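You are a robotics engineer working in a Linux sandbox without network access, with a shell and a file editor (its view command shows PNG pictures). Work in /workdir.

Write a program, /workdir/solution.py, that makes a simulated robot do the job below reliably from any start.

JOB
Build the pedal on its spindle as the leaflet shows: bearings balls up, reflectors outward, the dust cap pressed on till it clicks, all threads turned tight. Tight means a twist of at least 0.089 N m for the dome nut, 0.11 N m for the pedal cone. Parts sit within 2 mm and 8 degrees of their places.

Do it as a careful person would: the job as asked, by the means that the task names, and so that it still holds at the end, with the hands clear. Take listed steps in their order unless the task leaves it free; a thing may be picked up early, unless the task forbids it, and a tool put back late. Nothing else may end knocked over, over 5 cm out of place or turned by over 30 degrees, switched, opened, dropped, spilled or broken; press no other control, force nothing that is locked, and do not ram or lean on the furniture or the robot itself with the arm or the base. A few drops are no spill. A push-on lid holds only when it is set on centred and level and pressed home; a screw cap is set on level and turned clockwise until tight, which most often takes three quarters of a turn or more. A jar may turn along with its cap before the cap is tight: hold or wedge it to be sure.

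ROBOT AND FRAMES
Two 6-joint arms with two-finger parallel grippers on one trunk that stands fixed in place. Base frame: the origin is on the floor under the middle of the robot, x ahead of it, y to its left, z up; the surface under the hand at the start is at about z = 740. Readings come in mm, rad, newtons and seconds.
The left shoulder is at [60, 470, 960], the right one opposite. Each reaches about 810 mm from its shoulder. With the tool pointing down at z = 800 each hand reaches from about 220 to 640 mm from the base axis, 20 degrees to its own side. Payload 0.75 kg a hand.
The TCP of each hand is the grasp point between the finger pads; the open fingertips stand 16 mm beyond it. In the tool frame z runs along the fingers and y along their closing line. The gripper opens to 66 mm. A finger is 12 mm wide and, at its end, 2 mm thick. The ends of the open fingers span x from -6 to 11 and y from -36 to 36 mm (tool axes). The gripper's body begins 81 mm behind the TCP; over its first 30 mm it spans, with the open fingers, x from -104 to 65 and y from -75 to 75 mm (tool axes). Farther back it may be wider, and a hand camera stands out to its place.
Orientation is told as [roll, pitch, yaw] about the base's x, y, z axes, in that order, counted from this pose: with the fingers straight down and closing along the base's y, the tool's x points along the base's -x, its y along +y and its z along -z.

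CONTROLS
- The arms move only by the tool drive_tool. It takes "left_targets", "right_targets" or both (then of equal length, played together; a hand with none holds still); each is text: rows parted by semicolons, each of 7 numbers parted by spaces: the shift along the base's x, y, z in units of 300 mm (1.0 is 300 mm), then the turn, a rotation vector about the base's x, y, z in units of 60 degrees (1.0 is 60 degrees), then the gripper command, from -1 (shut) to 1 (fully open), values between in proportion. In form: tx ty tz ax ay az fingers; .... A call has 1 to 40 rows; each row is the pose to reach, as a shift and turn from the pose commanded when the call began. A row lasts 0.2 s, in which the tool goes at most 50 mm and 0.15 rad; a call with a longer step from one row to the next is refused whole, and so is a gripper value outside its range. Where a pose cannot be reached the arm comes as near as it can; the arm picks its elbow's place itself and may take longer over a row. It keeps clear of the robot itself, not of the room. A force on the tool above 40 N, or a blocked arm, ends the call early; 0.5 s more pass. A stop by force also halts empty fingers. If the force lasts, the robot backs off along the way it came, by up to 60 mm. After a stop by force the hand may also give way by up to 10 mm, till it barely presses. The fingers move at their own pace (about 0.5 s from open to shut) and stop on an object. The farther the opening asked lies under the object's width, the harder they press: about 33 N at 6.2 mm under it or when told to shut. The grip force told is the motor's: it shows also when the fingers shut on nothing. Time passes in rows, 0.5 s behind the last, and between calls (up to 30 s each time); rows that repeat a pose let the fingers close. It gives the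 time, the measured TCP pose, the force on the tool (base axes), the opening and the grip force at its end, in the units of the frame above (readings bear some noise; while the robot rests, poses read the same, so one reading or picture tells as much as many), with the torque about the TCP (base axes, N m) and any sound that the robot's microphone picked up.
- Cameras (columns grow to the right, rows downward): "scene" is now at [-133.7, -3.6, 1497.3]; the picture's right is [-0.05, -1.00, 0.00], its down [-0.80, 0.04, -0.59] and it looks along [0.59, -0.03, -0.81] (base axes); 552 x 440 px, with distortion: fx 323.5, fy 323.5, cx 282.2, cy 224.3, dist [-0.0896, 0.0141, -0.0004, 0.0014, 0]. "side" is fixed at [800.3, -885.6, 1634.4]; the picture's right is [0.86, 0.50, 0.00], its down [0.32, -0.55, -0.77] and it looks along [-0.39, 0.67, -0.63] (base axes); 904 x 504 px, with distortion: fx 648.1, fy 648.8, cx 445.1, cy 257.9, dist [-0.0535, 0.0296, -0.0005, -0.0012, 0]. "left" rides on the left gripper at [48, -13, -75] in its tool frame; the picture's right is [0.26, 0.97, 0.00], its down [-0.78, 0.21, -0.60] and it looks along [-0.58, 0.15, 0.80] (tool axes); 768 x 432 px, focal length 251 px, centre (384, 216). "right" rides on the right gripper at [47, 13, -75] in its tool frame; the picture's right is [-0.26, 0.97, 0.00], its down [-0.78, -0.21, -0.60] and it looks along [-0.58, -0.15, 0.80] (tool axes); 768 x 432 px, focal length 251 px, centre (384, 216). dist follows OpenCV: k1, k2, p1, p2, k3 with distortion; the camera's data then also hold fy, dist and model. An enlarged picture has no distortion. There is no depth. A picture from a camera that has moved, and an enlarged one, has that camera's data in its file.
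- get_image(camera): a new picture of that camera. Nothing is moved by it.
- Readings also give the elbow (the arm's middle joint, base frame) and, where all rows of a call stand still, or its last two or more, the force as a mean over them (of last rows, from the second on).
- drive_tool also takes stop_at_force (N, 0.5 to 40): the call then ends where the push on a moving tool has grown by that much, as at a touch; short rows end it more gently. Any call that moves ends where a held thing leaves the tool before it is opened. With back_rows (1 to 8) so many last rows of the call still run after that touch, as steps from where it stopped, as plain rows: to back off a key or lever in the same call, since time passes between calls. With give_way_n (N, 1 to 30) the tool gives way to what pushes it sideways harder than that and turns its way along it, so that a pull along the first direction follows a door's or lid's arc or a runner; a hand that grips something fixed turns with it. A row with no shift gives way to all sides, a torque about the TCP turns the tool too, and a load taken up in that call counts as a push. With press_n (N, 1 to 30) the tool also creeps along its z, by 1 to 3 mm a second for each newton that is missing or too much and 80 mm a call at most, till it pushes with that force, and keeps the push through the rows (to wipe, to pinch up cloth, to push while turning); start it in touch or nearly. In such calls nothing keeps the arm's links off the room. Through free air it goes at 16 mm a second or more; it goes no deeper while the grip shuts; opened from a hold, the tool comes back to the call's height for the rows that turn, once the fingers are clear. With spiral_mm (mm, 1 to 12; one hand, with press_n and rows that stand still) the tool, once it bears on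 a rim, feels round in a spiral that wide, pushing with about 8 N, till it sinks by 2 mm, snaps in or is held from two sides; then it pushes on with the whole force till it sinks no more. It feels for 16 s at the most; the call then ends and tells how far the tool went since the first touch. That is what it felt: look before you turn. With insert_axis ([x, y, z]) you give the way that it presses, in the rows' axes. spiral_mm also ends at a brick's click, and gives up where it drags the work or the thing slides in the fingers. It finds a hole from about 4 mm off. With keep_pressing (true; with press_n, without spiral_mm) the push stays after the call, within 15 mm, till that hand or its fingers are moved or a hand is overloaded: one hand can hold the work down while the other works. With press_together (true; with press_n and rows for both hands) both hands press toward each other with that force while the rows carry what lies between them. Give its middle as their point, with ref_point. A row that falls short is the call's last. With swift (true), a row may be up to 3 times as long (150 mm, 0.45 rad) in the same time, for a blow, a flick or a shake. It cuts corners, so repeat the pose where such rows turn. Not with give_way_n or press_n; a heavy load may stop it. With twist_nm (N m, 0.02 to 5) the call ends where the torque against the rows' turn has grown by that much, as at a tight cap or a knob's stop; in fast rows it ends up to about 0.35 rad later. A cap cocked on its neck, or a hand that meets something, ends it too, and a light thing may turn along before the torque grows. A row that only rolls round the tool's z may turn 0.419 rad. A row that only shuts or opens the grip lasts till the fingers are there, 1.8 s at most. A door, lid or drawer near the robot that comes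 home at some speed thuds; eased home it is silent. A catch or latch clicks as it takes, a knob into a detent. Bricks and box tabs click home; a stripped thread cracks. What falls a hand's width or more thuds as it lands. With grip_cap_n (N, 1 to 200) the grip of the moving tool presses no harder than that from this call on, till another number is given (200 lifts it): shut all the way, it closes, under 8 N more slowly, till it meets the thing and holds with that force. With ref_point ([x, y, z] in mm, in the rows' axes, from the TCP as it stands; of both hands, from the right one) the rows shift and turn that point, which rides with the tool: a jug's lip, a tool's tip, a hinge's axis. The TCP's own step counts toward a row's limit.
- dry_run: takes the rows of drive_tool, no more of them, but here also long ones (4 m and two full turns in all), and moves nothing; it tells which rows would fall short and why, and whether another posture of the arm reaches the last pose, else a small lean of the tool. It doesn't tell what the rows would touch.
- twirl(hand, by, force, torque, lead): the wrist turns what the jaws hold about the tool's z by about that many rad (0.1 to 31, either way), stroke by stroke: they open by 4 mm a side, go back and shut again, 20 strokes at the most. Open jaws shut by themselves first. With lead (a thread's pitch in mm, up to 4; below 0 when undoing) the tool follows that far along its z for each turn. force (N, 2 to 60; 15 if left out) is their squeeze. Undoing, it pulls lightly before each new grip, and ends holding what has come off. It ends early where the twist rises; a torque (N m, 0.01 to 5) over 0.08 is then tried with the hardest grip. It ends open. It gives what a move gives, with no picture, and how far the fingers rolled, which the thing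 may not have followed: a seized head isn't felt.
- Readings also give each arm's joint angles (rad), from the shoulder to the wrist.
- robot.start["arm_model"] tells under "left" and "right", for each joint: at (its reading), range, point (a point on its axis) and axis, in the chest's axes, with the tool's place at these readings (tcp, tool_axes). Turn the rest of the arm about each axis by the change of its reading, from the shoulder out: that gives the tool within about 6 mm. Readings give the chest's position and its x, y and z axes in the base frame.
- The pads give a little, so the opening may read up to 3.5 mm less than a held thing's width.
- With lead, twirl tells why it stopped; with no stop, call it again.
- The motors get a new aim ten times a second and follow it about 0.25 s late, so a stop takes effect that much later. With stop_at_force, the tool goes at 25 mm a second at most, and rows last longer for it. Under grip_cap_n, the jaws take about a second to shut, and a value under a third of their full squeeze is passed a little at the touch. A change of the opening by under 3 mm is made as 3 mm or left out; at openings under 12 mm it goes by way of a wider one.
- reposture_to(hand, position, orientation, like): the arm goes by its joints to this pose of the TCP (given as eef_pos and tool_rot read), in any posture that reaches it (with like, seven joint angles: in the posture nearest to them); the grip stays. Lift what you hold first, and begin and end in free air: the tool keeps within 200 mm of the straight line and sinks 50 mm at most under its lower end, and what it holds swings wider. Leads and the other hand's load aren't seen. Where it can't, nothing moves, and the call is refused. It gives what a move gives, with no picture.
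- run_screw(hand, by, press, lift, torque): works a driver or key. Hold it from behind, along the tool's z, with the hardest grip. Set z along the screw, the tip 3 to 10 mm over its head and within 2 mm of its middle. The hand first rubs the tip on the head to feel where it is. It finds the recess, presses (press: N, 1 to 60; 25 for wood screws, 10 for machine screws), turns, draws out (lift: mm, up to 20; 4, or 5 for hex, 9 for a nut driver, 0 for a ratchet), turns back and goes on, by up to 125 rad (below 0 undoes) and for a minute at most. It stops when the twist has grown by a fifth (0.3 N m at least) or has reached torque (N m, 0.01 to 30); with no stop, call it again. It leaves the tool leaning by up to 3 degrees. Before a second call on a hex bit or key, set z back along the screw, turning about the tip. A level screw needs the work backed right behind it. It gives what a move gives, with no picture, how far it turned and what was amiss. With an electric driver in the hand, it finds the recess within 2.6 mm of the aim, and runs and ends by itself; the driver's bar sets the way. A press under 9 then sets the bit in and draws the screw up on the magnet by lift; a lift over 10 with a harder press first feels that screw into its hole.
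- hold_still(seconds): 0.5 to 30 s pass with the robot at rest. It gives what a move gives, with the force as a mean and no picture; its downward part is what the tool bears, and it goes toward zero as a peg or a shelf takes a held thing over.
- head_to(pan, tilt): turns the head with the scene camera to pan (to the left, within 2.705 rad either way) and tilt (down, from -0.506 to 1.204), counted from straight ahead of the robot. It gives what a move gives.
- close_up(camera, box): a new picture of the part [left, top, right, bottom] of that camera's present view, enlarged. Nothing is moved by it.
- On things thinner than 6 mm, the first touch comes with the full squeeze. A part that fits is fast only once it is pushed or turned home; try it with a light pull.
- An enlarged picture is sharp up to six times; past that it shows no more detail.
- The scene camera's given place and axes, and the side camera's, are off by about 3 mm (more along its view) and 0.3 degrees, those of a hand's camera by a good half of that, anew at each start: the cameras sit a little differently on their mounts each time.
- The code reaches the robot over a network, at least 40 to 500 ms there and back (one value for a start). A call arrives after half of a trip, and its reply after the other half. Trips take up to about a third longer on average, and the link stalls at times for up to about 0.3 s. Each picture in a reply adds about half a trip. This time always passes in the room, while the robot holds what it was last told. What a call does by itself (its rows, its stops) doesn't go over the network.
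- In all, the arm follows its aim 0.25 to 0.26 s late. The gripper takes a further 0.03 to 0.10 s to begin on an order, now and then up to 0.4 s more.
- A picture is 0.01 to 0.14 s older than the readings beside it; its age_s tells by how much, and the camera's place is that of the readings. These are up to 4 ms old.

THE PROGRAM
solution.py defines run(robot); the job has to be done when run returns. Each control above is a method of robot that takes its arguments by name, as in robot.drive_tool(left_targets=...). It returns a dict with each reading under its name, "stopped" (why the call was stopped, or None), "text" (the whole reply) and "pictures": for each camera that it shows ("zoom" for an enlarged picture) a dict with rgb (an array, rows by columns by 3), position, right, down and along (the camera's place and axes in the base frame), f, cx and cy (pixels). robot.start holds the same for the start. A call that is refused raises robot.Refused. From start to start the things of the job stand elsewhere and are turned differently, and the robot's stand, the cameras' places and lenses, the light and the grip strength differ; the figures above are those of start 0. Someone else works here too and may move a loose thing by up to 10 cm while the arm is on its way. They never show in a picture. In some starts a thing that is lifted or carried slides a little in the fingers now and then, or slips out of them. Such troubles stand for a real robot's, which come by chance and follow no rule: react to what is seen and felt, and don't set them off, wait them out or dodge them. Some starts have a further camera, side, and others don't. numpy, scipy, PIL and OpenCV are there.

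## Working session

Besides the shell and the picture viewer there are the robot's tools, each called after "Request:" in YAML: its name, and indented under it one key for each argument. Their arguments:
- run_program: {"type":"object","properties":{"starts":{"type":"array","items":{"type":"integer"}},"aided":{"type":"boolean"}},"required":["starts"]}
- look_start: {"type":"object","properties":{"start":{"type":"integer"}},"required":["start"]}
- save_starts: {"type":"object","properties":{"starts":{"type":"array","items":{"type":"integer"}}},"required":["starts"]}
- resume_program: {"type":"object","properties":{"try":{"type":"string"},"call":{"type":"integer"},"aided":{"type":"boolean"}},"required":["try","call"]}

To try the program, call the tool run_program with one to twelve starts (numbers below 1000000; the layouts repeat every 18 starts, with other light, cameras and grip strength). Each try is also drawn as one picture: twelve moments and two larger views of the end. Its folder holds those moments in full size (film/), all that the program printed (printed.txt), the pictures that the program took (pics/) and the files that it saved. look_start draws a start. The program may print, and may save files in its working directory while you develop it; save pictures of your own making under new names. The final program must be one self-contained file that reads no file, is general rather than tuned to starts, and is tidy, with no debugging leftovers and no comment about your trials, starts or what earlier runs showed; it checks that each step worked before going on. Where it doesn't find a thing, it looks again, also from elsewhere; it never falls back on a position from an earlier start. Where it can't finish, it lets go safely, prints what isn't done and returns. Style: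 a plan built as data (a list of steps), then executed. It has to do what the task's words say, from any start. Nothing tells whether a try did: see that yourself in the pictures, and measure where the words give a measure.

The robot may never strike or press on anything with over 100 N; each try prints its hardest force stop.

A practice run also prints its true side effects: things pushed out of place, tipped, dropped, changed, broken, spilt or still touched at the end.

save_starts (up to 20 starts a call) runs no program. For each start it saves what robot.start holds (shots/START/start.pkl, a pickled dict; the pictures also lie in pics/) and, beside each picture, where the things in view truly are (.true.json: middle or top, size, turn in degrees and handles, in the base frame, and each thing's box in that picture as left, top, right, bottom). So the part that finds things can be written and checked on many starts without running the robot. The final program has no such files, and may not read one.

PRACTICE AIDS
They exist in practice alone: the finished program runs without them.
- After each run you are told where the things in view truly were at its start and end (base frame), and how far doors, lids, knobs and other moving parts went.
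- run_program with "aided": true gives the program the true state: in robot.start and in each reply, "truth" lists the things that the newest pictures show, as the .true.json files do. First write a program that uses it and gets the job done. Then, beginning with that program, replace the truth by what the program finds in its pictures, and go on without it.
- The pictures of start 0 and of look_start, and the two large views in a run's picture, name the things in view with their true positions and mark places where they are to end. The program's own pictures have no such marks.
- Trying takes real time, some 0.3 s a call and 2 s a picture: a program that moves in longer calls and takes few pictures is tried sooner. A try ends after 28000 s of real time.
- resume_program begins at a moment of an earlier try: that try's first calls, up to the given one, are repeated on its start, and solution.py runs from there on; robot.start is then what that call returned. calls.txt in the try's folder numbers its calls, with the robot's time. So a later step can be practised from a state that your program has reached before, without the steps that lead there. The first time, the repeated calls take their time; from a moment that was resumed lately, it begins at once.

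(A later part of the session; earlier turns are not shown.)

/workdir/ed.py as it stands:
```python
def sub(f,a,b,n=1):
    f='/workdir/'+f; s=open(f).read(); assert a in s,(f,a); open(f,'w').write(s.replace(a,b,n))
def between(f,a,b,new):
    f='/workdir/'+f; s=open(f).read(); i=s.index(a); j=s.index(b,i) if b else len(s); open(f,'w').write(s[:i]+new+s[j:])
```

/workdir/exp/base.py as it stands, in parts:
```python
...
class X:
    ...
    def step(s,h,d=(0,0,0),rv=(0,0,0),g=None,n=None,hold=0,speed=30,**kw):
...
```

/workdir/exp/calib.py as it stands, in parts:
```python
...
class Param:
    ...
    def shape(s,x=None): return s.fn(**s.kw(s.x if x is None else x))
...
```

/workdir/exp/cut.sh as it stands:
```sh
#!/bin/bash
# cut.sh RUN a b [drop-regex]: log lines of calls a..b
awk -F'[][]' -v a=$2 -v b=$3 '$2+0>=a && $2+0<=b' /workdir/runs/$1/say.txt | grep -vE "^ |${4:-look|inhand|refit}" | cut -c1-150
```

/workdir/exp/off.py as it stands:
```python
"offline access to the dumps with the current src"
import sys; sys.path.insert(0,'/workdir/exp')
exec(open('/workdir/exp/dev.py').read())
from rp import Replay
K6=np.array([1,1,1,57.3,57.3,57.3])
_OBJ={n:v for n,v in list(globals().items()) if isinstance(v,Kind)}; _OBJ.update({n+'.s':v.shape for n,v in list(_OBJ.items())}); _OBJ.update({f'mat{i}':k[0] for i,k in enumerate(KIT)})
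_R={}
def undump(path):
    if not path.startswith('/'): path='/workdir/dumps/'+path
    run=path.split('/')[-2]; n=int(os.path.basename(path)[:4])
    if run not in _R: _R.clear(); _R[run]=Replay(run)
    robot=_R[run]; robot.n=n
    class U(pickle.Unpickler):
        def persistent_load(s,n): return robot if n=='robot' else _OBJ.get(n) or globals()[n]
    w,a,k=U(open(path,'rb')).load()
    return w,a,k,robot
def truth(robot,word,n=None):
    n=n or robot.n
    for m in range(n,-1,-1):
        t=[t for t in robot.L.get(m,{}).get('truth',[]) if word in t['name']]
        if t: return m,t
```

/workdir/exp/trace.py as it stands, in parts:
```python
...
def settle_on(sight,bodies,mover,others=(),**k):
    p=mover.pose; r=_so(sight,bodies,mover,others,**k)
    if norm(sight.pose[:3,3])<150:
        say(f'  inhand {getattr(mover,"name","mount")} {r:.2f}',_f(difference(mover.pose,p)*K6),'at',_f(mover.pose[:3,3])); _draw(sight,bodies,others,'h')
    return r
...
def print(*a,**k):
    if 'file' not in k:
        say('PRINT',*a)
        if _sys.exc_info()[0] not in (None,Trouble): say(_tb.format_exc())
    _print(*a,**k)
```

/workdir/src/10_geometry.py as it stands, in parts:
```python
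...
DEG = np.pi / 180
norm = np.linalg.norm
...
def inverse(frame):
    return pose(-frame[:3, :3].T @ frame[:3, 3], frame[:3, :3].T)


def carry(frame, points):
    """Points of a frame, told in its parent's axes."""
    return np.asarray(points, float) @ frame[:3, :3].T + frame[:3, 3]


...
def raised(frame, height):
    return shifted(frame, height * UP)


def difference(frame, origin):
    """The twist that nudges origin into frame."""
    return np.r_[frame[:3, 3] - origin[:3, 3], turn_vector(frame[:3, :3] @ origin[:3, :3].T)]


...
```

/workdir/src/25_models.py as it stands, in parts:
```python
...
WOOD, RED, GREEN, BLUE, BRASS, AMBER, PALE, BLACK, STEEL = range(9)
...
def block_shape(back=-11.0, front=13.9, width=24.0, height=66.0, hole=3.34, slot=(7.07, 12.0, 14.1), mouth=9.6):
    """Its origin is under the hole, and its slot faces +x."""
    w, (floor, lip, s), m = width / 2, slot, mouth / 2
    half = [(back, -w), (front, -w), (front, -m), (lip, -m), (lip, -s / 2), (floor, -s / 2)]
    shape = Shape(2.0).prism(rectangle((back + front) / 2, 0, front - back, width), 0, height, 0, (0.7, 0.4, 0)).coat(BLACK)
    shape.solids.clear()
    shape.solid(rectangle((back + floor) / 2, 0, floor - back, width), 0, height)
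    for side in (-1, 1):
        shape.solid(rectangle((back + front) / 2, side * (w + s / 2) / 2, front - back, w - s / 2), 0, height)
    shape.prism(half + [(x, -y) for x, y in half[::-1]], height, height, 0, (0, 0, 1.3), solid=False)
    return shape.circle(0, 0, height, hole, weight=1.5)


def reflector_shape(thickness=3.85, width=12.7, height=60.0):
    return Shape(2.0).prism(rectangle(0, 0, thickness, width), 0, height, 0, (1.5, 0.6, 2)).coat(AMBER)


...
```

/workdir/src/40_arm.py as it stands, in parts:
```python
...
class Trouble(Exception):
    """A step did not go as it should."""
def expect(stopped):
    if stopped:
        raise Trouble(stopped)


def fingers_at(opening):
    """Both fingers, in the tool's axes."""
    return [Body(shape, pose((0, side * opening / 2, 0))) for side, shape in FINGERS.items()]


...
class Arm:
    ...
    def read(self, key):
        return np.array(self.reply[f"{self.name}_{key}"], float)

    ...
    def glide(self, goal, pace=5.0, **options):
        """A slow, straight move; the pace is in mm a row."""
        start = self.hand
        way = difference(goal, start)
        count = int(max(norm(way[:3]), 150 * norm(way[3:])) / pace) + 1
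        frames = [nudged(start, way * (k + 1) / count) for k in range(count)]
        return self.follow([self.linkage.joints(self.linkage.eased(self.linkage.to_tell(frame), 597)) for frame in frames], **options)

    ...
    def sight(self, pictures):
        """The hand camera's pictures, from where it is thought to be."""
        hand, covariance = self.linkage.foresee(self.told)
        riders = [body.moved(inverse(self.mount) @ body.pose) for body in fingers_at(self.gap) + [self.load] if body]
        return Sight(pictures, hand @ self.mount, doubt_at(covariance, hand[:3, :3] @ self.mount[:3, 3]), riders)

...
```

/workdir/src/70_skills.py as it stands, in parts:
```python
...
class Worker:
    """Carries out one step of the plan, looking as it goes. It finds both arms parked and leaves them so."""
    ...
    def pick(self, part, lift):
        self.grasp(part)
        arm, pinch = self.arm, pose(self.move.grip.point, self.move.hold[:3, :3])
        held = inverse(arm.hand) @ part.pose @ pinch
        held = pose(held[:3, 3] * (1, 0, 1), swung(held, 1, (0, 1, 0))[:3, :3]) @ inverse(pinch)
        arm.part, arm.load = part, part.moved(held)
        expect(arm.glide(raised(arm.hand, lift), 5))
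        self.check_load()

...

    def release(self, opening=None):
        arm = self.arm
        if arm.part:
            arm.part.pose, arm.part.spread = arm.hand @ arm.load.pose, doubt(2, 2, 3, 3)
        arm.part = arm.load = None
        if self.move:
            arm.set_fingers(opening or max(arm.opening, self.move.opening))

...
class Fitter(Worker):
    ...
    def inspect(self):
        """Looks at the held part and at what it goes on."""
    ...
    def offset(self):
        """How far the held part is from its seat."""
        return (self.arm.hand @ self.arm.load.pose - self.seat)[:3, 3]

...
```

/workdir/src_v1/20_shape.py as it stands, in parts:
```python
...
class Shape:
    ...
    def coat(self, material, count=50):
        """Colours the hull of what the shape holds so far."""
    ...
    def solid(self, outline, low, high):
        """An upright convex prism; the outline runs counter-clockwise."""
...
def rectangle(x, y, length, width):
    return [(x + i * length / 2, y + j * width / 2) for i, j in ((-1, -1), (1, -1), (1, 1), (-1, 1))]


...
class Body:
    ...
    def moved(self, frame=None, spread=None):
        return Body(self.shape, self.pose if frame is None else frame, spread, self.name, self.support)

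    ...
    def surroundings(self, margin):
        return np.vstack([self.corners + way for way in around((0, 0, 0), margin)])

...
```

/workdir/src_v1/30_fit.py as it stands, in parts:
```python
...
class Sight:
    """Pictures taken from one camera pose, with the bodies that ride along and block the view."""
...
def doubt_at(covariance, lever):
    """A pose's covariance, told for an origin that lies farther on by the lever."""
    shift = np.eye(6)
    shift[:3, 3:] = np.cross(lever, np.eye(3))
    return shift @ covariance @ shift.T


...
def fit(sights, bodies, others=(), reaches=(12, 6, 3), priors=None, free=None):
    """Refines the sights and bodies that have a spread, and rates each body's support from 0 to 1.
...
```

View /workdir/v/m.png

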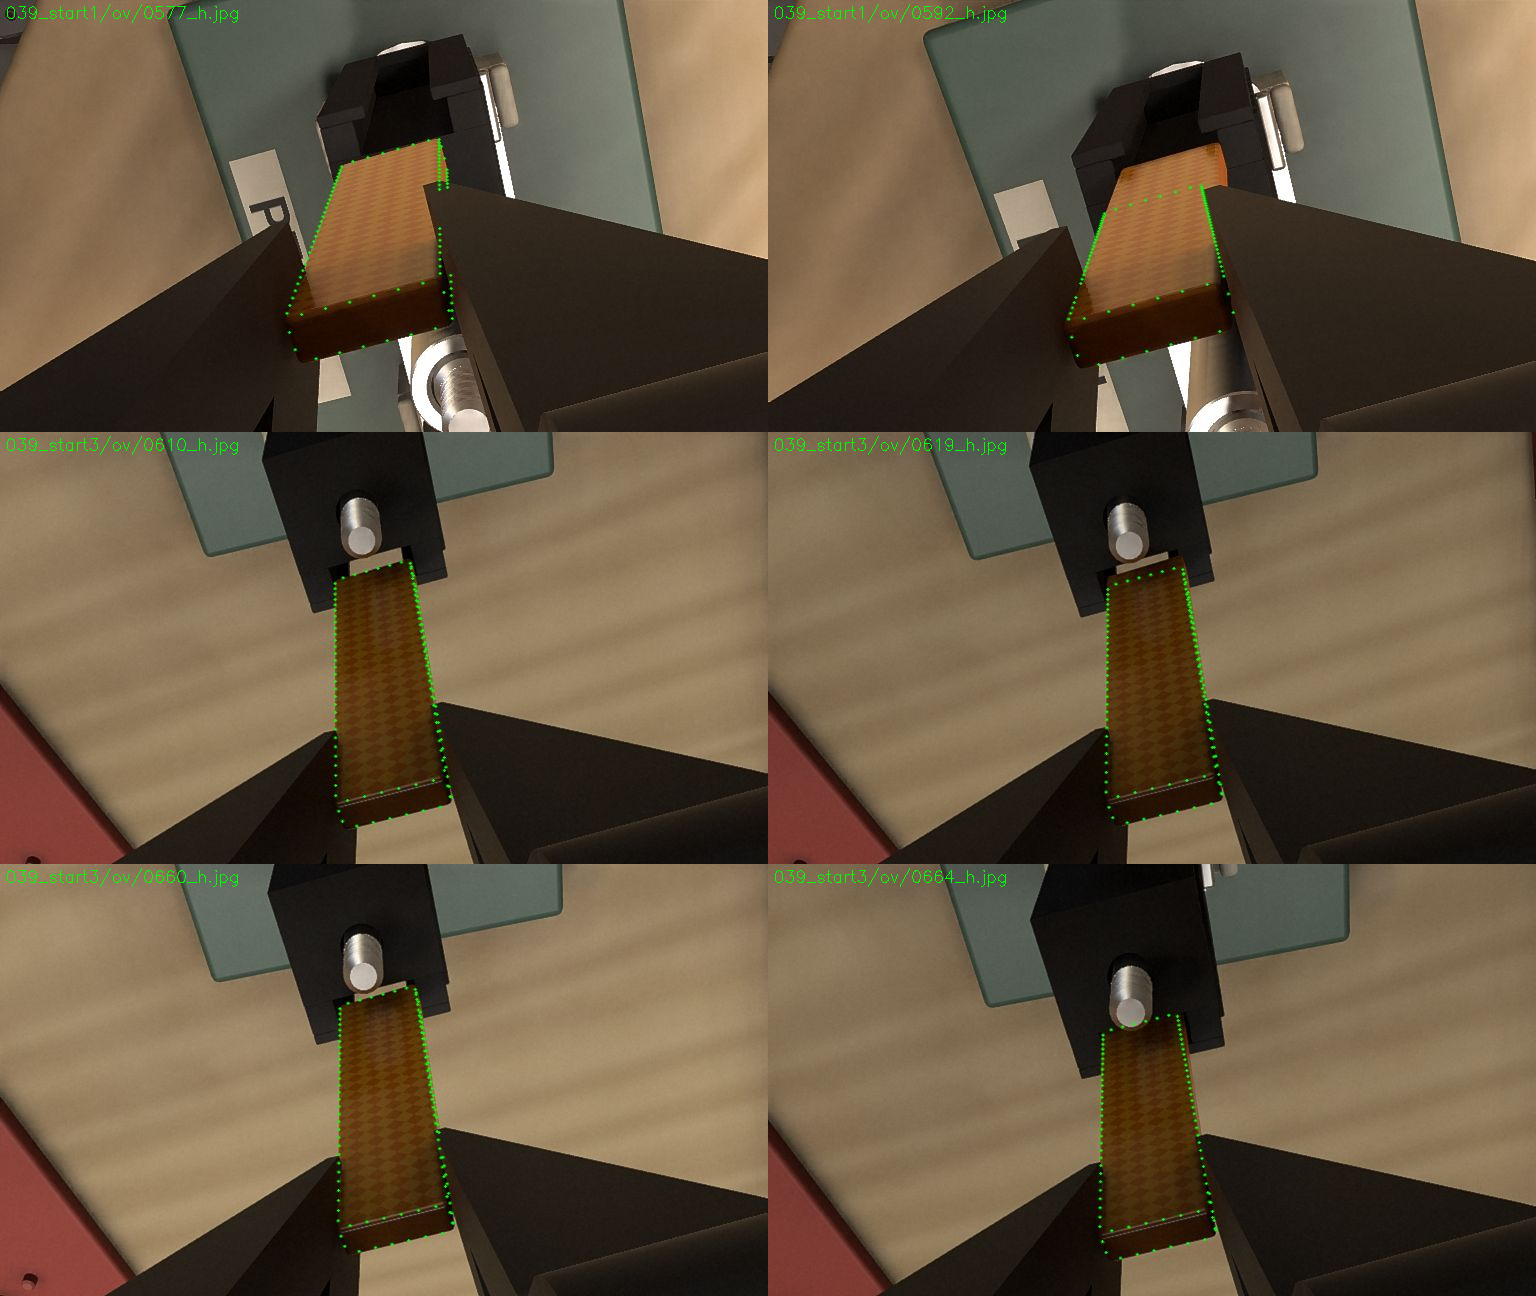

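```bash
cd /workdir && cat > exp/h1.py <<'EOF'
exec(open('/workdir/exp/off.py').read())
cv2.setNumThreads(1)
rows=[]
def check_load(self, sight=None):
    arm, load = self.arm, self.arm.load
    picture=sight.pictures[-1]
    view=Sight([picture],arm.mount)
    screens=fingers_at(arm.gap)+[b.moved(inverse(arm.hand)@b.pose) for b in (self.bench.jig,*self.bench.fitted)]
    pinch = carry(load.pose, self.move.grip.point)
    tip=0.6 if self.move.grip.point[2]>20 else 3
    play = doubt_at(np.diag(np.array([1.0, 0.25, 1.0, tip * DEG, 3 * DEG, 1 * DEG]) ** 2),load.place-pinch)
    still=load.moved(spread=play*0.003); fit([view],[still],screens,(3,))
    free=load.moved(spread=play); settle_on(view,[free],free,screens)
    wide=load.moved(spread=9*play)
    if max(free.support,still.support)<0.5: settle_on(view,[wide],wide,screens); free=max(free,wide,key=lambda b:b.support)
    d=lambda b:norm(b.corners-load.corners,axis=1).max() if self.part.kind.period else norm(carry(b.pose,[(0,0,0),(0,0,10)])-carry(load.pose,[(0,0,0),(0,0,10)]),axis=1).max()
    best=free if free.support>still.support+0.06 else still
    rows.append((RUN,N,load.name,still.support,free.support,d(still),d(free)))
    if d(free)>0.6 or best is free or best.support<0.5: print(RUN,N,load.name,f'still {still.support:.2f} {d(still):.1f} free {free.support:.2f} {d(free):.1f}',np.round(difference(free.pose,load.pose)*K6,1),'MOVED' if best is free else '','first' if FIRST else '',flush=True)
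    load.pose=best.pose
Worker.check_load=check_load
for s in sys.argv[1:]:
    RUN=s; last=None
    for f in sorted(glob.glob(f'/workdir/dumps/039_start{s}/*.pkl')):
        if 'study' in f or 'recover' in f: last=None
        if 'inspect' not in f: continue
        w,a,k,r=undump(f); N=r.n; FIRST=last is None
        if last is not None: w.arm.load.pose=last
        try: w.inspect()
        except (Trouble,KeyError) as e: print(s,N,e); continue
        last=w.arm.load.pose
pickle.dump(rows,open(f'/workdir/cache/h1_{sys.argv[1]}.pkl','wb'))
EOF
export OPENBLAS_NUM_THREADS=1; (python3 exp/h1.py 1 2 3 4 > /tmp/a.txt 2>&1 &  python3 exp/h1.py 5 7 11 13 > /tmp/b.txt 2>&1; wait); wc -l /tmp/a.txt /tmp/b.txt; ls dumps/*/*inspect.pkl | wc -l; cat /tmp/a.txt /tmp/b.txt | tr -s ' ' | cut -c1-120 | head -150
```

```text
   82 /tmp/a.txt
   49 /tmp/b.txt
  131 total
618
1 128 seal still 0.12 0.0 free 0.53 2.8 [ 0.5 -0. -1.3 0.8 22.6 -0.2] MOVED 
1 134 seal still 0.19 0.0 free 0.50 1.4 [-0.1 -0. -0.9 -0.2 11.8 -0.1] MOVED 
1 207 bearing still 0.48 0.0 free 0.71 0.7 [ 0.6 -0.2 -0.5 0.8 1.5 0. ] MOVED 
1 216 bearing still 0.58 0.0 free 0.71 0.5 [ 0.2 -0.1 -0.4 0.4 1.7 0. ] MOVED 
1 226 bearing still 0.35 0.0 free 0.63 4.2 [ 1. 0.2 -4.1 -1.4 9.9 -0. ] MOVED 
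1 230 bearing still 0.25 0.0 free 0.71 2.2 [ 0.6 0. -2.1 0.1 10.4 -0. ] MOVED 
1 288 studded plate still 0.80 0.1 free 0.80 0.8 [ 0.1 -0.1 0.3 0.1 0.4 0.1] 
1 297 studded plate still 0.81 0.0 free 0.80 0.7 [ 0. -0. 0.4 0.1 0.2 0.1] 
1 461 tread block still 0.77 0.3 free 0.80 0.6 [ 0.5 -0.1 0.1 0.1 0.6 -0.2] 
1 503 reflector still 0.72 0.0 free 0.75 0.9 [ 0.8 0.2 -0.1 -0.2 0.8 0.1] first
1 530 reflector still 0.68 0.0 free 0.79 0.7 [ 0.2 0.4 -0.5 -0.3 -0.2 -0.2] MOVED 
1 595 reflector still 0.63 0.0 free 0.69 0.4 [ 0.1 0.2 -0.3 -0.2 -0.1 -0.2] MOVED 
1 599 reflector still 0.50 0.1 free 0.73 1.2 [ 1.1 0.4 -0.1 -0.4 1.1 -0.3] MOVED 
1 631 reflector still 0.42 0.0 free 0.73 1.6 [ 1.6 0.2 -0. -0.2 1.6 0.1] MOVED 
1 737 outer plate still 0.85 0.3 free 0.87 0.8 [ 0. -0. -0.1 0.3 0.9 0. ] 
1 746 outer plate still 0.87 0.2 free 0.88 0.7 [-0. -0. -0.1 0.1 0.7 -0. ] 
1 795 washer still 0.69 0.0 free 0.77 0.1 [-0. -0.1 0. -0.2 -0.1 -0. ] MOVED 
1 798 washer still 0.63 0.0 free 0.72 0.3 [-0.1 0.1 0.3 0.2 0.1 0. ] MOVED 
1 857 dome nut still 0.67 0.0 free 0.75 0.3 [ 0. 0. -0.3 -0. 0.1 0.1] MOVED first
1 1491 bearing still 0.32 0.0 free 0.71 0.8 [-0.8 0. -0.3 -0.3 -0.9 0. ] MOVED 
2 191 bearing still 0.54 0.0 free 0.67 0.3 [ 0.3 -0. -0.1 -0.4 1.6 0. ] MOVED 
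2 203 bearing still 0.52 0.0 free 0.68 0.3 [ 0.2 -0.2 0.1 -0.6 1.8 0. ] MOVED 
2 207 bearing still 0.56 0.0 free 0.66 0.5 [ 0.1 -0.1 -0.4 0.4 -0.2 -0. ] MOVED 
3 94 seal still 0.30 0.0 free 0.66 0.6 [-0.2 -0.1 0. 0.8 2.1 -0. ] MOVED 
3 98 seal still 0.44 0.0 free 0.66 0.4 [-0.1 -0.1 0. 0.9 1.8 -0. ] MOVED 
3 444 tread block still 0.32 0.1 free 0.75 2.9 [-2.3 -1.2 -0.5 1.3 -2.3 0.3] MOVED 
3 452 tread block still 0.55 0.1 free 0.77 1.1 [-0.9 -0.5 -0.1 0.5 -0.9 0.3] MOVED 
3 457 tread block still 0.25 0.0 free 0.76 3.3 [-2.6 -1.3 -0.9 1.4 -2.6 0.3] MOVED 
3 488 tread block still 0.28 0.2 free 0.82 2.5 [-1.6 0.1 1.5 -0.1 -1.8 0.3] MOVED first
3 491 tread block still 0.81 0.0 free 0.82 0.7 [-0.2 0.4 0.5 -0.2 0.1 0.3] 
3 494 tread block still 0.81 0.0 free 0.82 0.7 [-0.2 0.4 0.4 -0.2 0.1 0.3] 
3 497 tread block still 0.80 0.0 free 0.81 0.7 [-0.2 0.4 0.5 -0.2 0. 0.3] 
3 500 tread block still 0.79 0.0 free 0.81 0.7 [-0.2 0.4 0.5 -0.2 0.1 0.4] 
3 628 reflector still 0.81 0.0 free 0.82 2.5 [-2.4 -0.3 -0.1 0.3 -2.6 0.6] 
3 631 reflector still 0.76 0.0 free 0.78 1.9 [-1.8 -0.2 -0. 0.3 -1.9 0.6] 
3 652 reflector still 0.77 0.1 free 0.83 0.4 [-0.1 0.2 0.3 -0.3 0.1 0.5] MOVED 
3 662 reflector still 0.76 0.0 free 0.78 0.7 [-0.7 -0.1 0.1 0.1 -0.7 0.1] 
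3 693 reflector still 0.75 0.0 free 0.78 0.7 [-0.7 -0.1 0.1 0.1 -0.7 0.3] 
3 710 reflector still 0.78 0.0 free 0.78 0.7 [-0.7 -0.1 0.1 0.1 -0.7 0.3] 
3 728 reflector still 0.82 0.1 free 0.84 1.6 [-1.6 -0.2 -0.1 0.3 -1.7 0.4] 
3 756 reflector still 0.68 0.2 free 0.84 1.9 [-1.8 -0.5 -0.4 0.5 -1.7 0.1] MOVED 
3 769 reflector still 0.75 0.1 free 0.81 1.3 [ 1.2 0.4 -0. -0.4 1.2 0.1] MOVED 
3 783 reflector still 0.77 0.0 free 0.81 1.5 [-1.5 -0.3 -0.2 0.4 -1.7 0.3] 
3 786 reflector still 0.73 0.1 free 0.79 1.2 [-1.2 -0. 0.1 0.1 -1.1 0.1] 
3 801 reflector still 0.76 0.1 free 0.80 1.6 [-1.6 -0.1 -0.2 0.2 -1.7 0.2] 
3 812 reflector still 0.76 0.0 free 0.77 0.9 [-0.9 -0.1 -0.1 0. -0.9 -0.2] 
3 819 reflector still 0.71 0.1 free 0.81 1.2 [-1.2 -0.1 0.2 0.1 -1.1 0.1] MOVED 
3 889 reflector still 0.74 0.0 free 0.72 0.9 [-0.9 -0.1 -0. 0.1 -1. 0.1] 
3 900 reflector still 0.52 0.0 free 0.82 2.0 [ 1.5 1.2 0.2 -1.2 1.5 0.4] MOVED first
3 921 reflector still 0.80 0.0 free 0.81 1.2 [-1.1 -0.3 -0.4 0.2 -1.3 0.1] 
3 927 reflector still 0.73 0.0 free 0.74 1.3 [-1.2 -0.3 -0.3 0.3 -1.4 0.1] 
3 1014 outer plate still 0.83 0.1 free 0.84 0.7 [-0.1 0. 0.3 0.7 -0.3 0. ] first
3 1024 outer plate still 0.80 0.0 free 0.82 2.1 [ 0.1 0.1 0.8 -1.6 -1.2 0.3] 
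3 1027 outer plate still 0.79 0.3 free 0.82 1.0 [-0. 0. 0.1 0.1 -1. 0. ] 
3 1033 outer plate still 0.80 0.2 free 0.80 0.8 [ 0. 0. 0.2 0. -0.7 0. ] 
3 1036 outer plate still 0.82 0.1 free 0.83 0.8 [ 0. 0.1 0.3 0. -0.6 0.1] 
3 1060 washer still 0.10 0.0 free 0.75 1.3 [0.9 0.1 0.9 1.4 0.4 0. ] MOVED first
3 1081 washer still 0.60 0.0 free 0.72 0.9 [-0.2 -0.1 0.3 0.9 3.3 0. ] MOVED 
3 1092 washer still 0.71 0.0 free 0.79 0.2 [ 0. -0.1 0.1 0.9 1. 0. ] MOVED 
3 1138 washer still 0.66 0.0 free 0.66 0.7 [-0.3 -0. 0.4 -0.1 1.5 0. ] 
3 1378 dome nut still 0.71 0.0 free 0.77 0.3 [ 0.2 -0. -0.2 0.1 1. 0. ] MOVED 
4 138 bearing still 0.60 0.0 free 0.70 0.7 [-0. -0. -0.5 0.9 -2.6 0. ] MOVED first
4 143 bearing still 0.61 0.0 free 0.61 0.9 [-0. 0. 0.7 -1.1 2.7 0. ] 
4 150 bearing still 0.62 0.0 free 0.63 0.8 [ 0. 0.1 0.6 -1.6 3.1 -0. ] 
4 163 bearing still 0.60 0.0 free 0.65 1.0 [-0.1 0. 0.9 -0.9 1.9 -0. ] 
4 173 bearing still 0.55 0.0 free 0.64 0.8 [ 0. 0. 0.7 -0.9 2.3 0. ] MOVED 
4 184 bearing still 0.40 0.0 free 0.60 0.4 [-0.1 -0. -0.1 -0.4 1.5 0. ] MOVED 
4 188 bearing still 0.48 0.0 free 0.60 0.4 [-0. -0. -0.4 0.7 0.5 -0. ] MOVED 
4 196 bearing still 0.54 0.0 free 0.63 0.5 [-0.1 -0. 0.1 1.4 1.4 -0. ] MOVED 
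4 223 bearing still 0.25 0.0 free 0.55 2.5 [ 0.2 0.1 -0.6 -5.7 14.6 0. ] MOVED 
4 227 bearing still 0.48 0.0 free 0.62 4.3 [ 2.2 -0.1 -3.7 3.9 6.1 -0.2] MOVED 
4 451 tread block still 0.64 0.2 free 0.69 0.9 [ 0.7 0. -0.4 -0.1 0.5 0.3] 
4 455 tread block still 0.71 0.2 free 0.77 0.8 [ 0.7 -0. -0.2 -0. 0.6 0.3] 
4 553 reflector still 0.68 0.0 free 0.71 0.7 [ 0.6 0.2 -0. -0.2 0.6 -0.6] 
4 570 reflector still 0.54 0.1 free 0.80 0.8 [-0.5 0.4 -0.3 -0.4 -0.6 -0.3] MOVED 
4 577 reflector still 0.71 0.0 free 0.75 0.8 [-0.8 -0. -0.2 0. -1. -0.2] 
4 654 reflector still 0.69 0.0 free 0.73 0.6 [ 0.2 0.1 -0.4 -0. -0.3 -0.1] first
4 659 reflector still 0.64 0.0 free 0.71 0.7 [ 0.2 0.1 -0.5 0. -0.3 -0.2] MOVED 
4 757 outer plate still 0.59 0.2 free 0.85 3.5 [ 0.1 0. -0.1 -0.9 4.1 0.1] MOVED 
4 788 washer still 0.55 0.0 free 0.62 0.1 [-0.1 -0. -0. 0.2 -0.5 0. ] MOVED 
4 842 washer still 0.54 0.0 free 0.63 0.8 [-0.3 0. 0.4 -0.5 1.8 0. ] MOVED 
4 878 dome nut still 0.60 0.0 free 0.66 0.4 [-0.1 -0. 0.2 0.1 0.9 -0.1] MOVED first
5 112 bearing still 0.38 0.0 free 0.59 0.3 [-0. -0. -0.2 -0.5 1.8 0. ] MOVED 
5 156 bearing still 0.50 0.0 free 0.51 0.1 [ 0.1 0. -0. -0.4 0.7 0. ] 
5 179 bearing still 0.42 0.0 free 0.60 0.4 [-0. -0. -0.4 -0.5 1.5 0. ] MOVED 
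5 338 barrel still 0.61 0.0 free 0.81 2.1 [ 2.1 -0.2 -0.3 0.2 1.9 -0. ] MOVED 
5 353 barrel still 0.72 0.2 free 0.77 0.7 [ 0.7 -0.1 0.1 0.1 0.8 -0. ] 
5 394 tread block still 0.76 0.3 free 0.77 0.6 [-0.5 0.1 0.2 -0. -0.4 0.2] 
5 422 tread block still 0.70 0.0 free 0.72 1.4 [-1.2 0.7 0.1 -0.6 -1. -0.1] first
5 426 tread block still 0.74 0.0 free 0.76 1.5 [-1.2 0.7 0.1 -0.6 -1. -0.1] 
5 431 tread block still 0.74 0.0 free 0.76 1.4 [-1.1 0.7 0.1 -0.6 -1. -0.1] 
5 436 tread block still 0.69 0.0 free 0.72 1.4 [-1.1 0.7 0.1 -0.6 -1. -0.1] 
5 443 tread block still 0.71 0.0 free 0.73 0.6 [ 0.1 -0.4 -0.4 0.3 -0.1 0.3] 
5 550 reflector still 0.76 0.0 free 0.81 1.2 [-1.2 -0. -0.1 -0. -1.3 -0.3] 
5 558 reflector still 0.74 0.0 free 0.82 0.6 [ 0.2 -0.5 -0.1 0.5 0.1 0.1] MOVED 
5 572 reflector still 0.72 0.1 free 0.78 3.3 [-3.1 0.7 -0.3 -0.8 -3.2 -0.4] 
5 659 reflector still 0.79 0.0 free 0.86 0.3 [ 0.1 -0.2 -0.1 0.2 0. -0.1] MOVED 
5 734 outer plate still 0.48 0.1 free 0.83 5.3 [ 0.1 0. -0.1 -0.7 6.2 0.1] MOVED 
5 768 washer still 0.74 0.0 free 0.81 0.5 [-0.3 -0. 0.4 0.5 0.2 0. ] MOVED 
5 818 washer still 0.80 0.0 free 0.86 0.5 [-0.3 -0. 0.5 0.5 0. 0. ] MOVED first
5 821 washer still 0.76 0.0 free 0.79 0.6 [ 0.4 0. -0.5 0.3 0.2 0. ] 
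5 833 washer still 0.80 0.0 free 0.85 0.6 [ 0.4 0. -0.5 0.2 0.1 0. ] 
5 920 dome nut still 0.28 0.0 free 0.74 0.9 [ 0.8 -0.1 0.1 0.6 -0.2 -0.1] MOVED 
5 1110 dome nut still 0.35 0.0 free 0.73 0.7 [-0.4 -0.1 -0.4 0.2 -0.4 0. ] MOVED 
7 152 bearing still 0.31 0.0 free 0.69 0.9 [ 0.6 -0. -0.1 0.4 -1.4 -0. ] MOVED 
7 156 bearing still 0.63 0.0 free 0.70 0.2 [ 0.1 0. 0.1 -0.1 -0.5 -0. ] MOVED 
7 160 bearing still 0.67 0.0 free 0.75 0.3 [ 0. -0. 0.1 0.1 -1.1 -0. ] MOVED 
7 362 barrel still 0.64 0.2 free 0.74 1.1 [ 1. 0.1 0.3 -0. 1.2 -0. ] MOVED 
7 369 barrel still 0.73 0.0 free 0.74 1.1 [-0.1 0.1 1.1 0.1 0.8 -0. ] 
7 405 tread block still 0.74 0.0 free 0.76 0.7 [-0.1 0.3 0.5 -0.1 0.3 0.2] 
7 469 tread block still 0.76 0.0 free 0.77 0.7 [ 0.1 -0.5 -0.3 0.5 -0. 0. ] 
7 603 reflector still 0.80 0.0 free 0.86 0.2 [-0. -0.1 0. 0.1 0.1 -0.4] MOVED 
7 606 reflector still 0.79 0.1 free 0.83 0.9 [ 0.7 0.1 0.5 -0.1 1. -0.3] 
7 778 washer still 0.72 0.0 free 0.81 0.5 [-0.3 0. 0.4 -0. 0. -0. ] MOVED first
7 830 dome nut still 0.65 0.0 free 0.72 0.7 [ 0.2 -0. -0.6 0.3 -0.2 0. ] MOVED first
7 847 dome nut still 0.59 0.0 free 0.70 0.2 [-0.1 -0. -0.1 0.2 0.2 0. ] MOVED 
7 984 dome nut still 0.35 0.0 free 0.74 0.6 [-0.5 -0. -0.2 0.4 0.3 -0. ] MOVED 
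7 1348 cone still 0.65 0.1 free 0.77 0.4 [ 0.1 -0.1 0.3 0.7 -0. 0. ] MOVED 
11 100 bearing still 0.66 0.0 free 0.72 0.8 [-0.1 -0. -0.4 0.8 -3.7 -0. ] MOVED first
11 103 bearing still 0.66 0.0 free 0.67 0.8 [ 0.1 -0. 0.5 -0.5 3.5 0. ] 
11 111 bearing still 0.58 0.0 free 0.71 0.7 [ 0.1 -0. 0.5 -0.2 3.1 0. ] MOVED 
11 122 bearing still 0.58 0.0 free 0.68 0.3 [ 0.1 -0.1 -0.1 0. 1.8 0. ] MOVED 
11 209 studded plate still 0.71 0.1 free 0.72 0.6 [-0. 0. 0.6 -0. -0. -0.1] 
11 252 barrel still 0.69 0.2 free 0.76 0.8 [ 0.8 0.1 -0.1 -0.1 0.8 0. ] MOVED 
11 290 tread block still 0.66 0.0 free 0.70 2.1 [-1.4 1.1 0.6 -0.9 -1. 0.1] first
11 304 tread block still 0.68 0.1 free 0.69 0.6 [ 0.2 0.5 -0.2 -0.6 0.1 -0.2] 
11 435 reflector still 0.65 0.0 free 0.77 0.4 [-0. -0. -0. -0. 0.4 0.1] MOVED first
11 613 washer still 0.55 0.0 free 0.67 0.7 [-0.4 0.1 0.1 -0.4 1.4 0. ] MOVED 
11 668 washer still 0.62 0.0 free 0.61 0.6 [-0.3 0. 0.3 1.4 1.2 -0. ] 
11 1228 cone still 0.65 0.1 free 0.72 0.2 [ 0.2 0.1 0.1 -0.3 0.2 0. ] MOVED 
13 117 seal still 0.08 0.0 free 0.29 3.5 [-1.6 -0.3 -3. -4.8 3.5 0.3] MOVED 
```

```bash
cd /workdir && exp/cut.sh 039_start5 415 450 'look|refit|settle|glide' ; exp/cut.sh 039_start11 283 315 'look|refit|settle|glide'; ls runs/039_start5/ov/04[12]*_h.jpg runs/039_start11/ov/02[89]*_h.jpg
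```

```text
[419]   fingers 20.5 -> 22.7 11.1N [0.0 0.1 -0.1 -0.0 0.0 -0.0]
[421]   inhand tread block 0.78 [-0.2 -0.4 1.5 0.6 0.4 0.1] at [3.1 -0.4 68.4]
[422]   travel [391 104 953] miss [-2 -0 1 -0 -0 -0] cpu 0.0
[424]   inhand tread block 0.70 [-0.0 0.1 0.0 -0.0 -0.0 0.2] at [3.0 -0.4 68.4]
[424]   >> off seat [2.5 -0.5 98.1 0.2 0.3 -0.3] gates [77.6] TRUE [-29 12 177] tilt 0 yaw -180
[428]   inhand tread block 0.74 [-0.0 -0.1 -0.0 0.1 -0.0 -0.2] at [3.0 -0.5 68.4]
[428]   >> off seat [0.1 -1.3 80.2 -0.4 -0.1 0.3] gates [77.6] TRUE [-31 11 159] tilt 0 yaw -179
[433]   inhand tread block 0.77 [-1.2 0.8 0.1 -0.7 -1.0 -0.2] at [1.9 0.4 68.5]
[433]   >> off seat [2.5 -0.3 80.9 -0.1 -1.5 0.3] gates [77.6] TRUE [-30 12 160] tilt 1 yaw -179
[438]   inhand tread block 0.72 [0.0 0.0 -0.0 -0.0 0.0 -0.1] at [1.9 0.4 68.5]
[438]   >> off seat [-0.1 0.2 80.8 -0.5 -0.4 0.1] gates [77.6] TRUE [-32 13 160] tilt 1 yaw -180
[445]   inhand tread block 0.73 [1.3 -1.2 -0.4 1.0 0.9 0.5] at [3.2 -0.8 68.0]
[445]   >> off seat [-0.8 -2.1 81.1 -1.3 0.6 -0.2] gates [77.6] TRUE [-31 11 160] tilt 1 yaw -180
[448]   inhand tread block 0.65 [-1.2 1.1 0.3 -0.9 -1.0 -0.4] at [1.9 0.3 68.4]
[448]   >> off seat [0.0 -0.4 73.9 -0.3 0.1 0.1] gates [77.6] TRUE [-32 12 153] tilt 1 yaw -180
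[287]   fingers 20.5 -> 22.8 11.3N [0.2 -0.1 -0.2 -0.0 -0.0 -0.0]
[289]   inhand tread block 0.80 [0.4 -0.8 1.2 0.8 0.4 0.1] at [4.1 -0.8 68.3]
[290]   travel [302 60 953] miss [-1 -2 0 0 -0 -0] cpu 0.0
[292]   inhand tread block 0.70 [-1.4 1.3 0.7 -1.0 -1.0 0.0] at [2.7 0.5 69.0]
[292]   >> off seat [3.6 1.7 98.6 0.9 -1.6 0.4] gates [77.6] TRUE [-31 7 178] tilt 1 yaw 0
[295]   inhand tread block 0.74 [-0.0 0.1 0.1 -0.0 0.0 -0.2] at [2.6 0.6 69.1]
[295]   >> off seat [0.4 -1.0 80.9 -0.5 -0.3 0.4] gates [77.6] TRUE [-33 5 160] tilt 1 yaw 0
[298]   inhand tread block 0.72 [-0.0 0.0 0.0 -0.0 0.0 0.0] at [2.6 0.6 69.1]
[298]   >> off seat [-0.1 0.4 71.9 0.7 0.4 0.4] gates [77.6] TRUE [-34 6 151] tilt 1 yaw 0
[302]   inhand tread block 0.72 [0.0 -0.0 -0.0 0.0 0.0 -0.0] at [2.6 0.6 69.1]
[302]   >> off seat [1.3 -0.5 71.9 -0.6 -0.6 0.6] gates [77.6] TRUE [-33 6 151] tilt 1 yaw -1
[306]   inhand tread block 0.69 [0.1 0.3 -0.1 -0.3 0.1 -0.1] at [2.8 0.9 69.0]
[306]   >> off seat [1.1 -0.6 75.0 -0.7 -0.3 -1.0] gates [77.6] TRUE [-33 5 154] tilt 1 yaw -1
[314]   fingers 32.0 -> 32.4 0.0N [-0.0 -0.2 0.0 -0.1 -0.0 0.1]
runs/039_start11/ov/0289_h.jpg
runs/039_start11/ov/0292_h.jpg
runs/039_start11/ov/0295_h.jpg
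runs/039_start11/ov/0298_h.jpg
runs/039_start5/ov/0421_h.jpg
runs/039_start5/ov/0424_h.jpg
runs/039_start5/ov/0428_h.jpg
```

```bash
cd /workdir && python3 - <<'EOF'
import cv2,numpy as np
fs=['039_start5/ov/0421_h','039_start5/ov/0428_h','039_start5/ov/0433_h','039_start11/ov/0289_h','039_start11/ov/0292_h','039_start11/ov/0295_h']
ims=[(255*(cv2.imread(f'runs/{f}.jpg')[:,170:620]/255.)**0.55).astype(np.uint8) for f in fs]
cv2.imwrite('v/m.png',np.vstack([np.hstack(ims[:3]),np.hstack(ims[3:])]))
EOF
```

```text
(no output)
```

View /workdir/v/m.png

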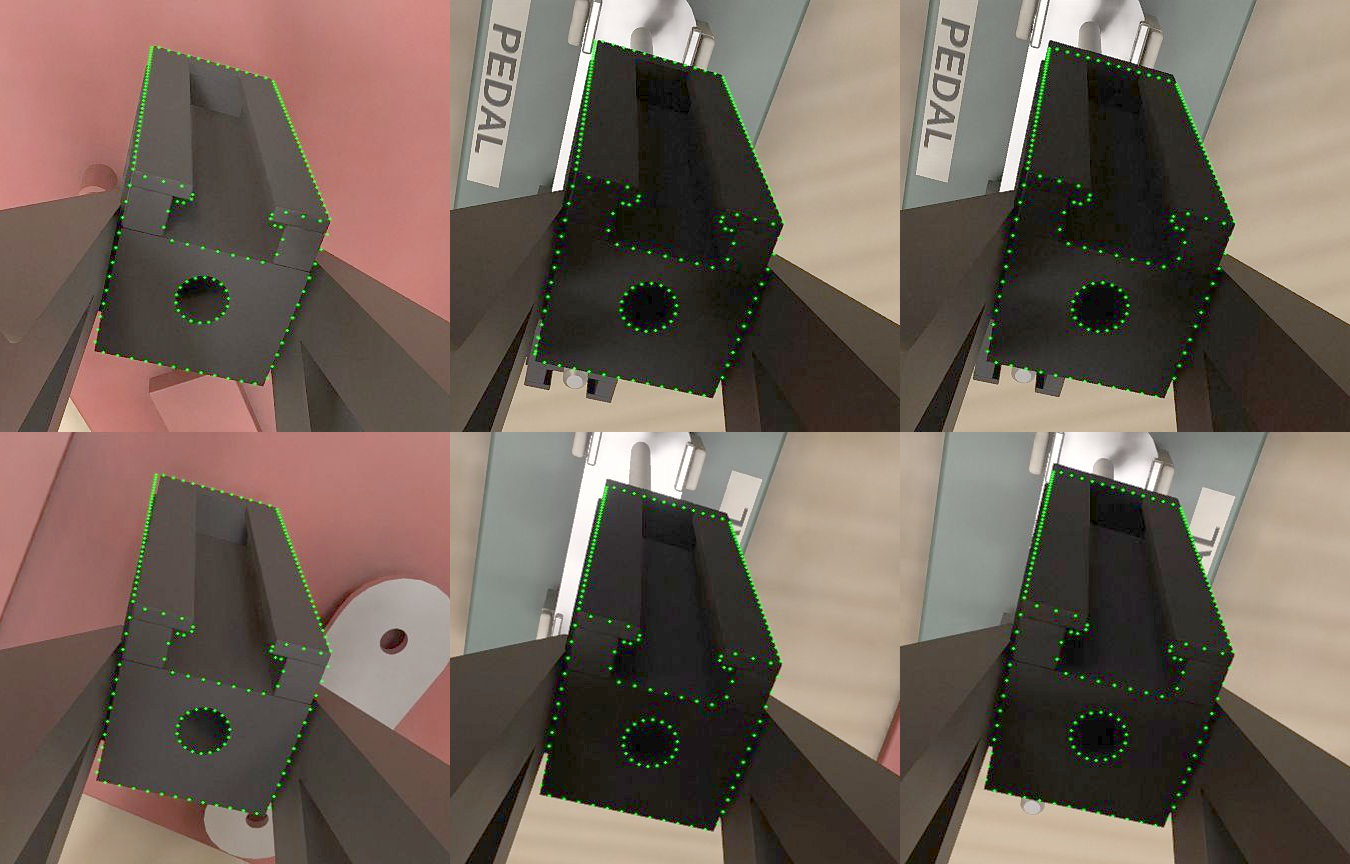

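```bash
cd /workdir && python3 - <<'EOF'
from ed import *
f='src/25_models.py'
sub(f,"0, height, 0, (0.7, 0.4, 0)).coat(BLACK)","0, height, 0, (1.5, 0.3, 0)).coat(BLACK)")
sub(f,"0, height, 0, (1.5, 0.6, 2)).coat(AMBER)","0, height, 0, (2.5, 0.4, 2)).coat(AMBER)")
sub(f,"""        shape.solid(rectangle((back + front) / 2, side * (w + s / 2) / 2, front - back, w - s / 2), 0, height)
""","""        shape.solid(rectangle((back + front) / 2, side * (w + s / 2) / 2, front - back, w - s / 2), 0, height)
        shape.solid(rectangle((lip + front) / 2, side * (w + m) / 2, front - lip, w - m), 0, height)
""")
f='src/70_skills.py'
between(f,"    def check_load(self","    def release(self",'''    def check_load(self, sight=None, afresh=False):
        """Finds how the part sits between the fingers. It may slide and tip, but a large change must show clearly."""
        arm, load, grip = self.arm, self.arm.load, self.move.grip
        if not self.gripping:
            raise Trouble(f"the {load.name} left the fingers")
        view = Sight([sight.pictures[-1] if sight else arm.picture(carry(arm.hand, load.surroundings(8)))], arm.mount)
        screens = fingers_at(arm.gap) + [body.moved(inverse(arm.hand) @ body.pose) for body in (self.bench.jig, *self.bench.fitted)]
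        tip, proof = (0.6, 0.2) if grip.point[2] > 20 else (3, 0.1)
        play = doubt_at(np.diag([1.0, 0.25, 1.0, tip * DEG, 3 * DEG, DEG]) ** 2, load.place - carry(load.pose, grip.point))
        best = load.moved(spread=play / 100)
        fit([view], [best], screens, (3,))
        for doubtful in (1, 9):
            body = load.moved(spread=doubtful * play)
            gain = settle_on(view, [body], body, screens) - best.support
            if gain > min(0.1 * norm(body.place - load.place), proof) * (not afresh):
                best = body
            if best.support > 0.5:
                break
        if best.support < 0.35:
            raise Trouble(f"the {load.name} does not sit right in the fingers")
        load.pose, load.support = best.pose, best.support

''')
sub(f,"""        expect(arm.glide(raised(arm.hand, lift), 5))
        self.check_load()""","""        expect(arm.glide(raised(arm.hand, lift), 5))
        self.check_load(afresh=True)""")
EOF
cat > exp/h2.py <<'EOF'
exec(open('/workdir/exp/off.py').read())
cv2.setNumThreads(1)
for s in sys.argv[1:]:
    last=None
    for f in sorted(glob.glob(f'/workdir/dumps/039_start{s}/*.pkl')):
        if 'study' in f or 'recover' in f: last=None
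        if 'inspect' not in f: continue
        w,a,k,r=undump(f); N=r.n; FIRST=last is None
        if w.move.grip.point[2]<20: continue
        if last is not None: w.arm.load.pose=last
        p=w.arm.load.pose
        try: w.inspect()
        except (Trouble,KeyError) as e: print(s,N,e); continue
        last=w.arm.load.pose
        if norm(last[:3,3]-p[:3,3])>0.6 or w.arm.load.support<0.6: print(s,N,w.part.name,f'{w.arm.load.support:.2f}',np.round(difference(last,p)*K6,1),'z',round(w.offset[2]-w.step.depth),'first'*FIRST,flush=True)
EOF
export OPENBLAS_NUM_THREADS=1; (python3 exp/h2.py 1 2 3 4 > /tmp/a.txt 2>&1 &  python3 exp/h2.py 5 7 11 13 > /tmp/b.txt 2>&1; wait);  cat /tmp/a.txt /tmp/b.txt | tr -s ' ' | cut -c1-120 | head -150
```

```text
1 530 reflector 0.82 [ 0.2 0.3 -0.5 -0.3 -0.2 -0.2] z 2 
1 599 reflector 0.77 [ 1.1 0.4 0. -0.4 1.1 -0.2] z -7 
1 631 reflector 0.78 [ 1.5 0.2 0. -0.2 1.6 0.2] z -8 
3 444 tread block 0.75 [-2.3 -1.2 -0.5 1.3 -2.3 0.3] z -6 
3 452 tread block 0.78 [-0.9 -0.4 -0.1 0.5 -0.9 0.2] z -5 
3 457 tread block 0.78 [-2.5 -1.3 -0.9 1.4 -2.6 0.3] z -7 
3 488 tread block 0.83 [-1.7 0.1 1.6 -0.1 -1.8 0.4] z 20 first
3 792 reflector 0.82 [-0.1 0.5 -0.3 -0.5 -0.3 0.1] z 2 
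3 834 reflector 0.83 [-1. -0.1 -0.1 0. -1.1 0.1] z 3 
3 900 reflector 0.84 [ 1.5 1.2 0.2 -1.2 1.5 0.1] z 21 first
4 451 tread block 0.70 [ 0.7 0.1 -0.3 -0.1 0.6 0. ] z -5 
4 570 reflector 0.82 [-0.7 0.2 -0.1 -0.2 -0.6 -0.2] z 3 
4 577 reflector 0.77 [-0.7 -0.1 -0.2 0.1 -0.9 -0.1] z -6 
5 346 barrel 0.82 [ 2.5 -0.1 -0.2 0.1 2.3 -0. ] z -11 
7 362 barrel 0.72 [ 0.6 0.1 -0. -0. 0.6 -0. ] z -10 
```

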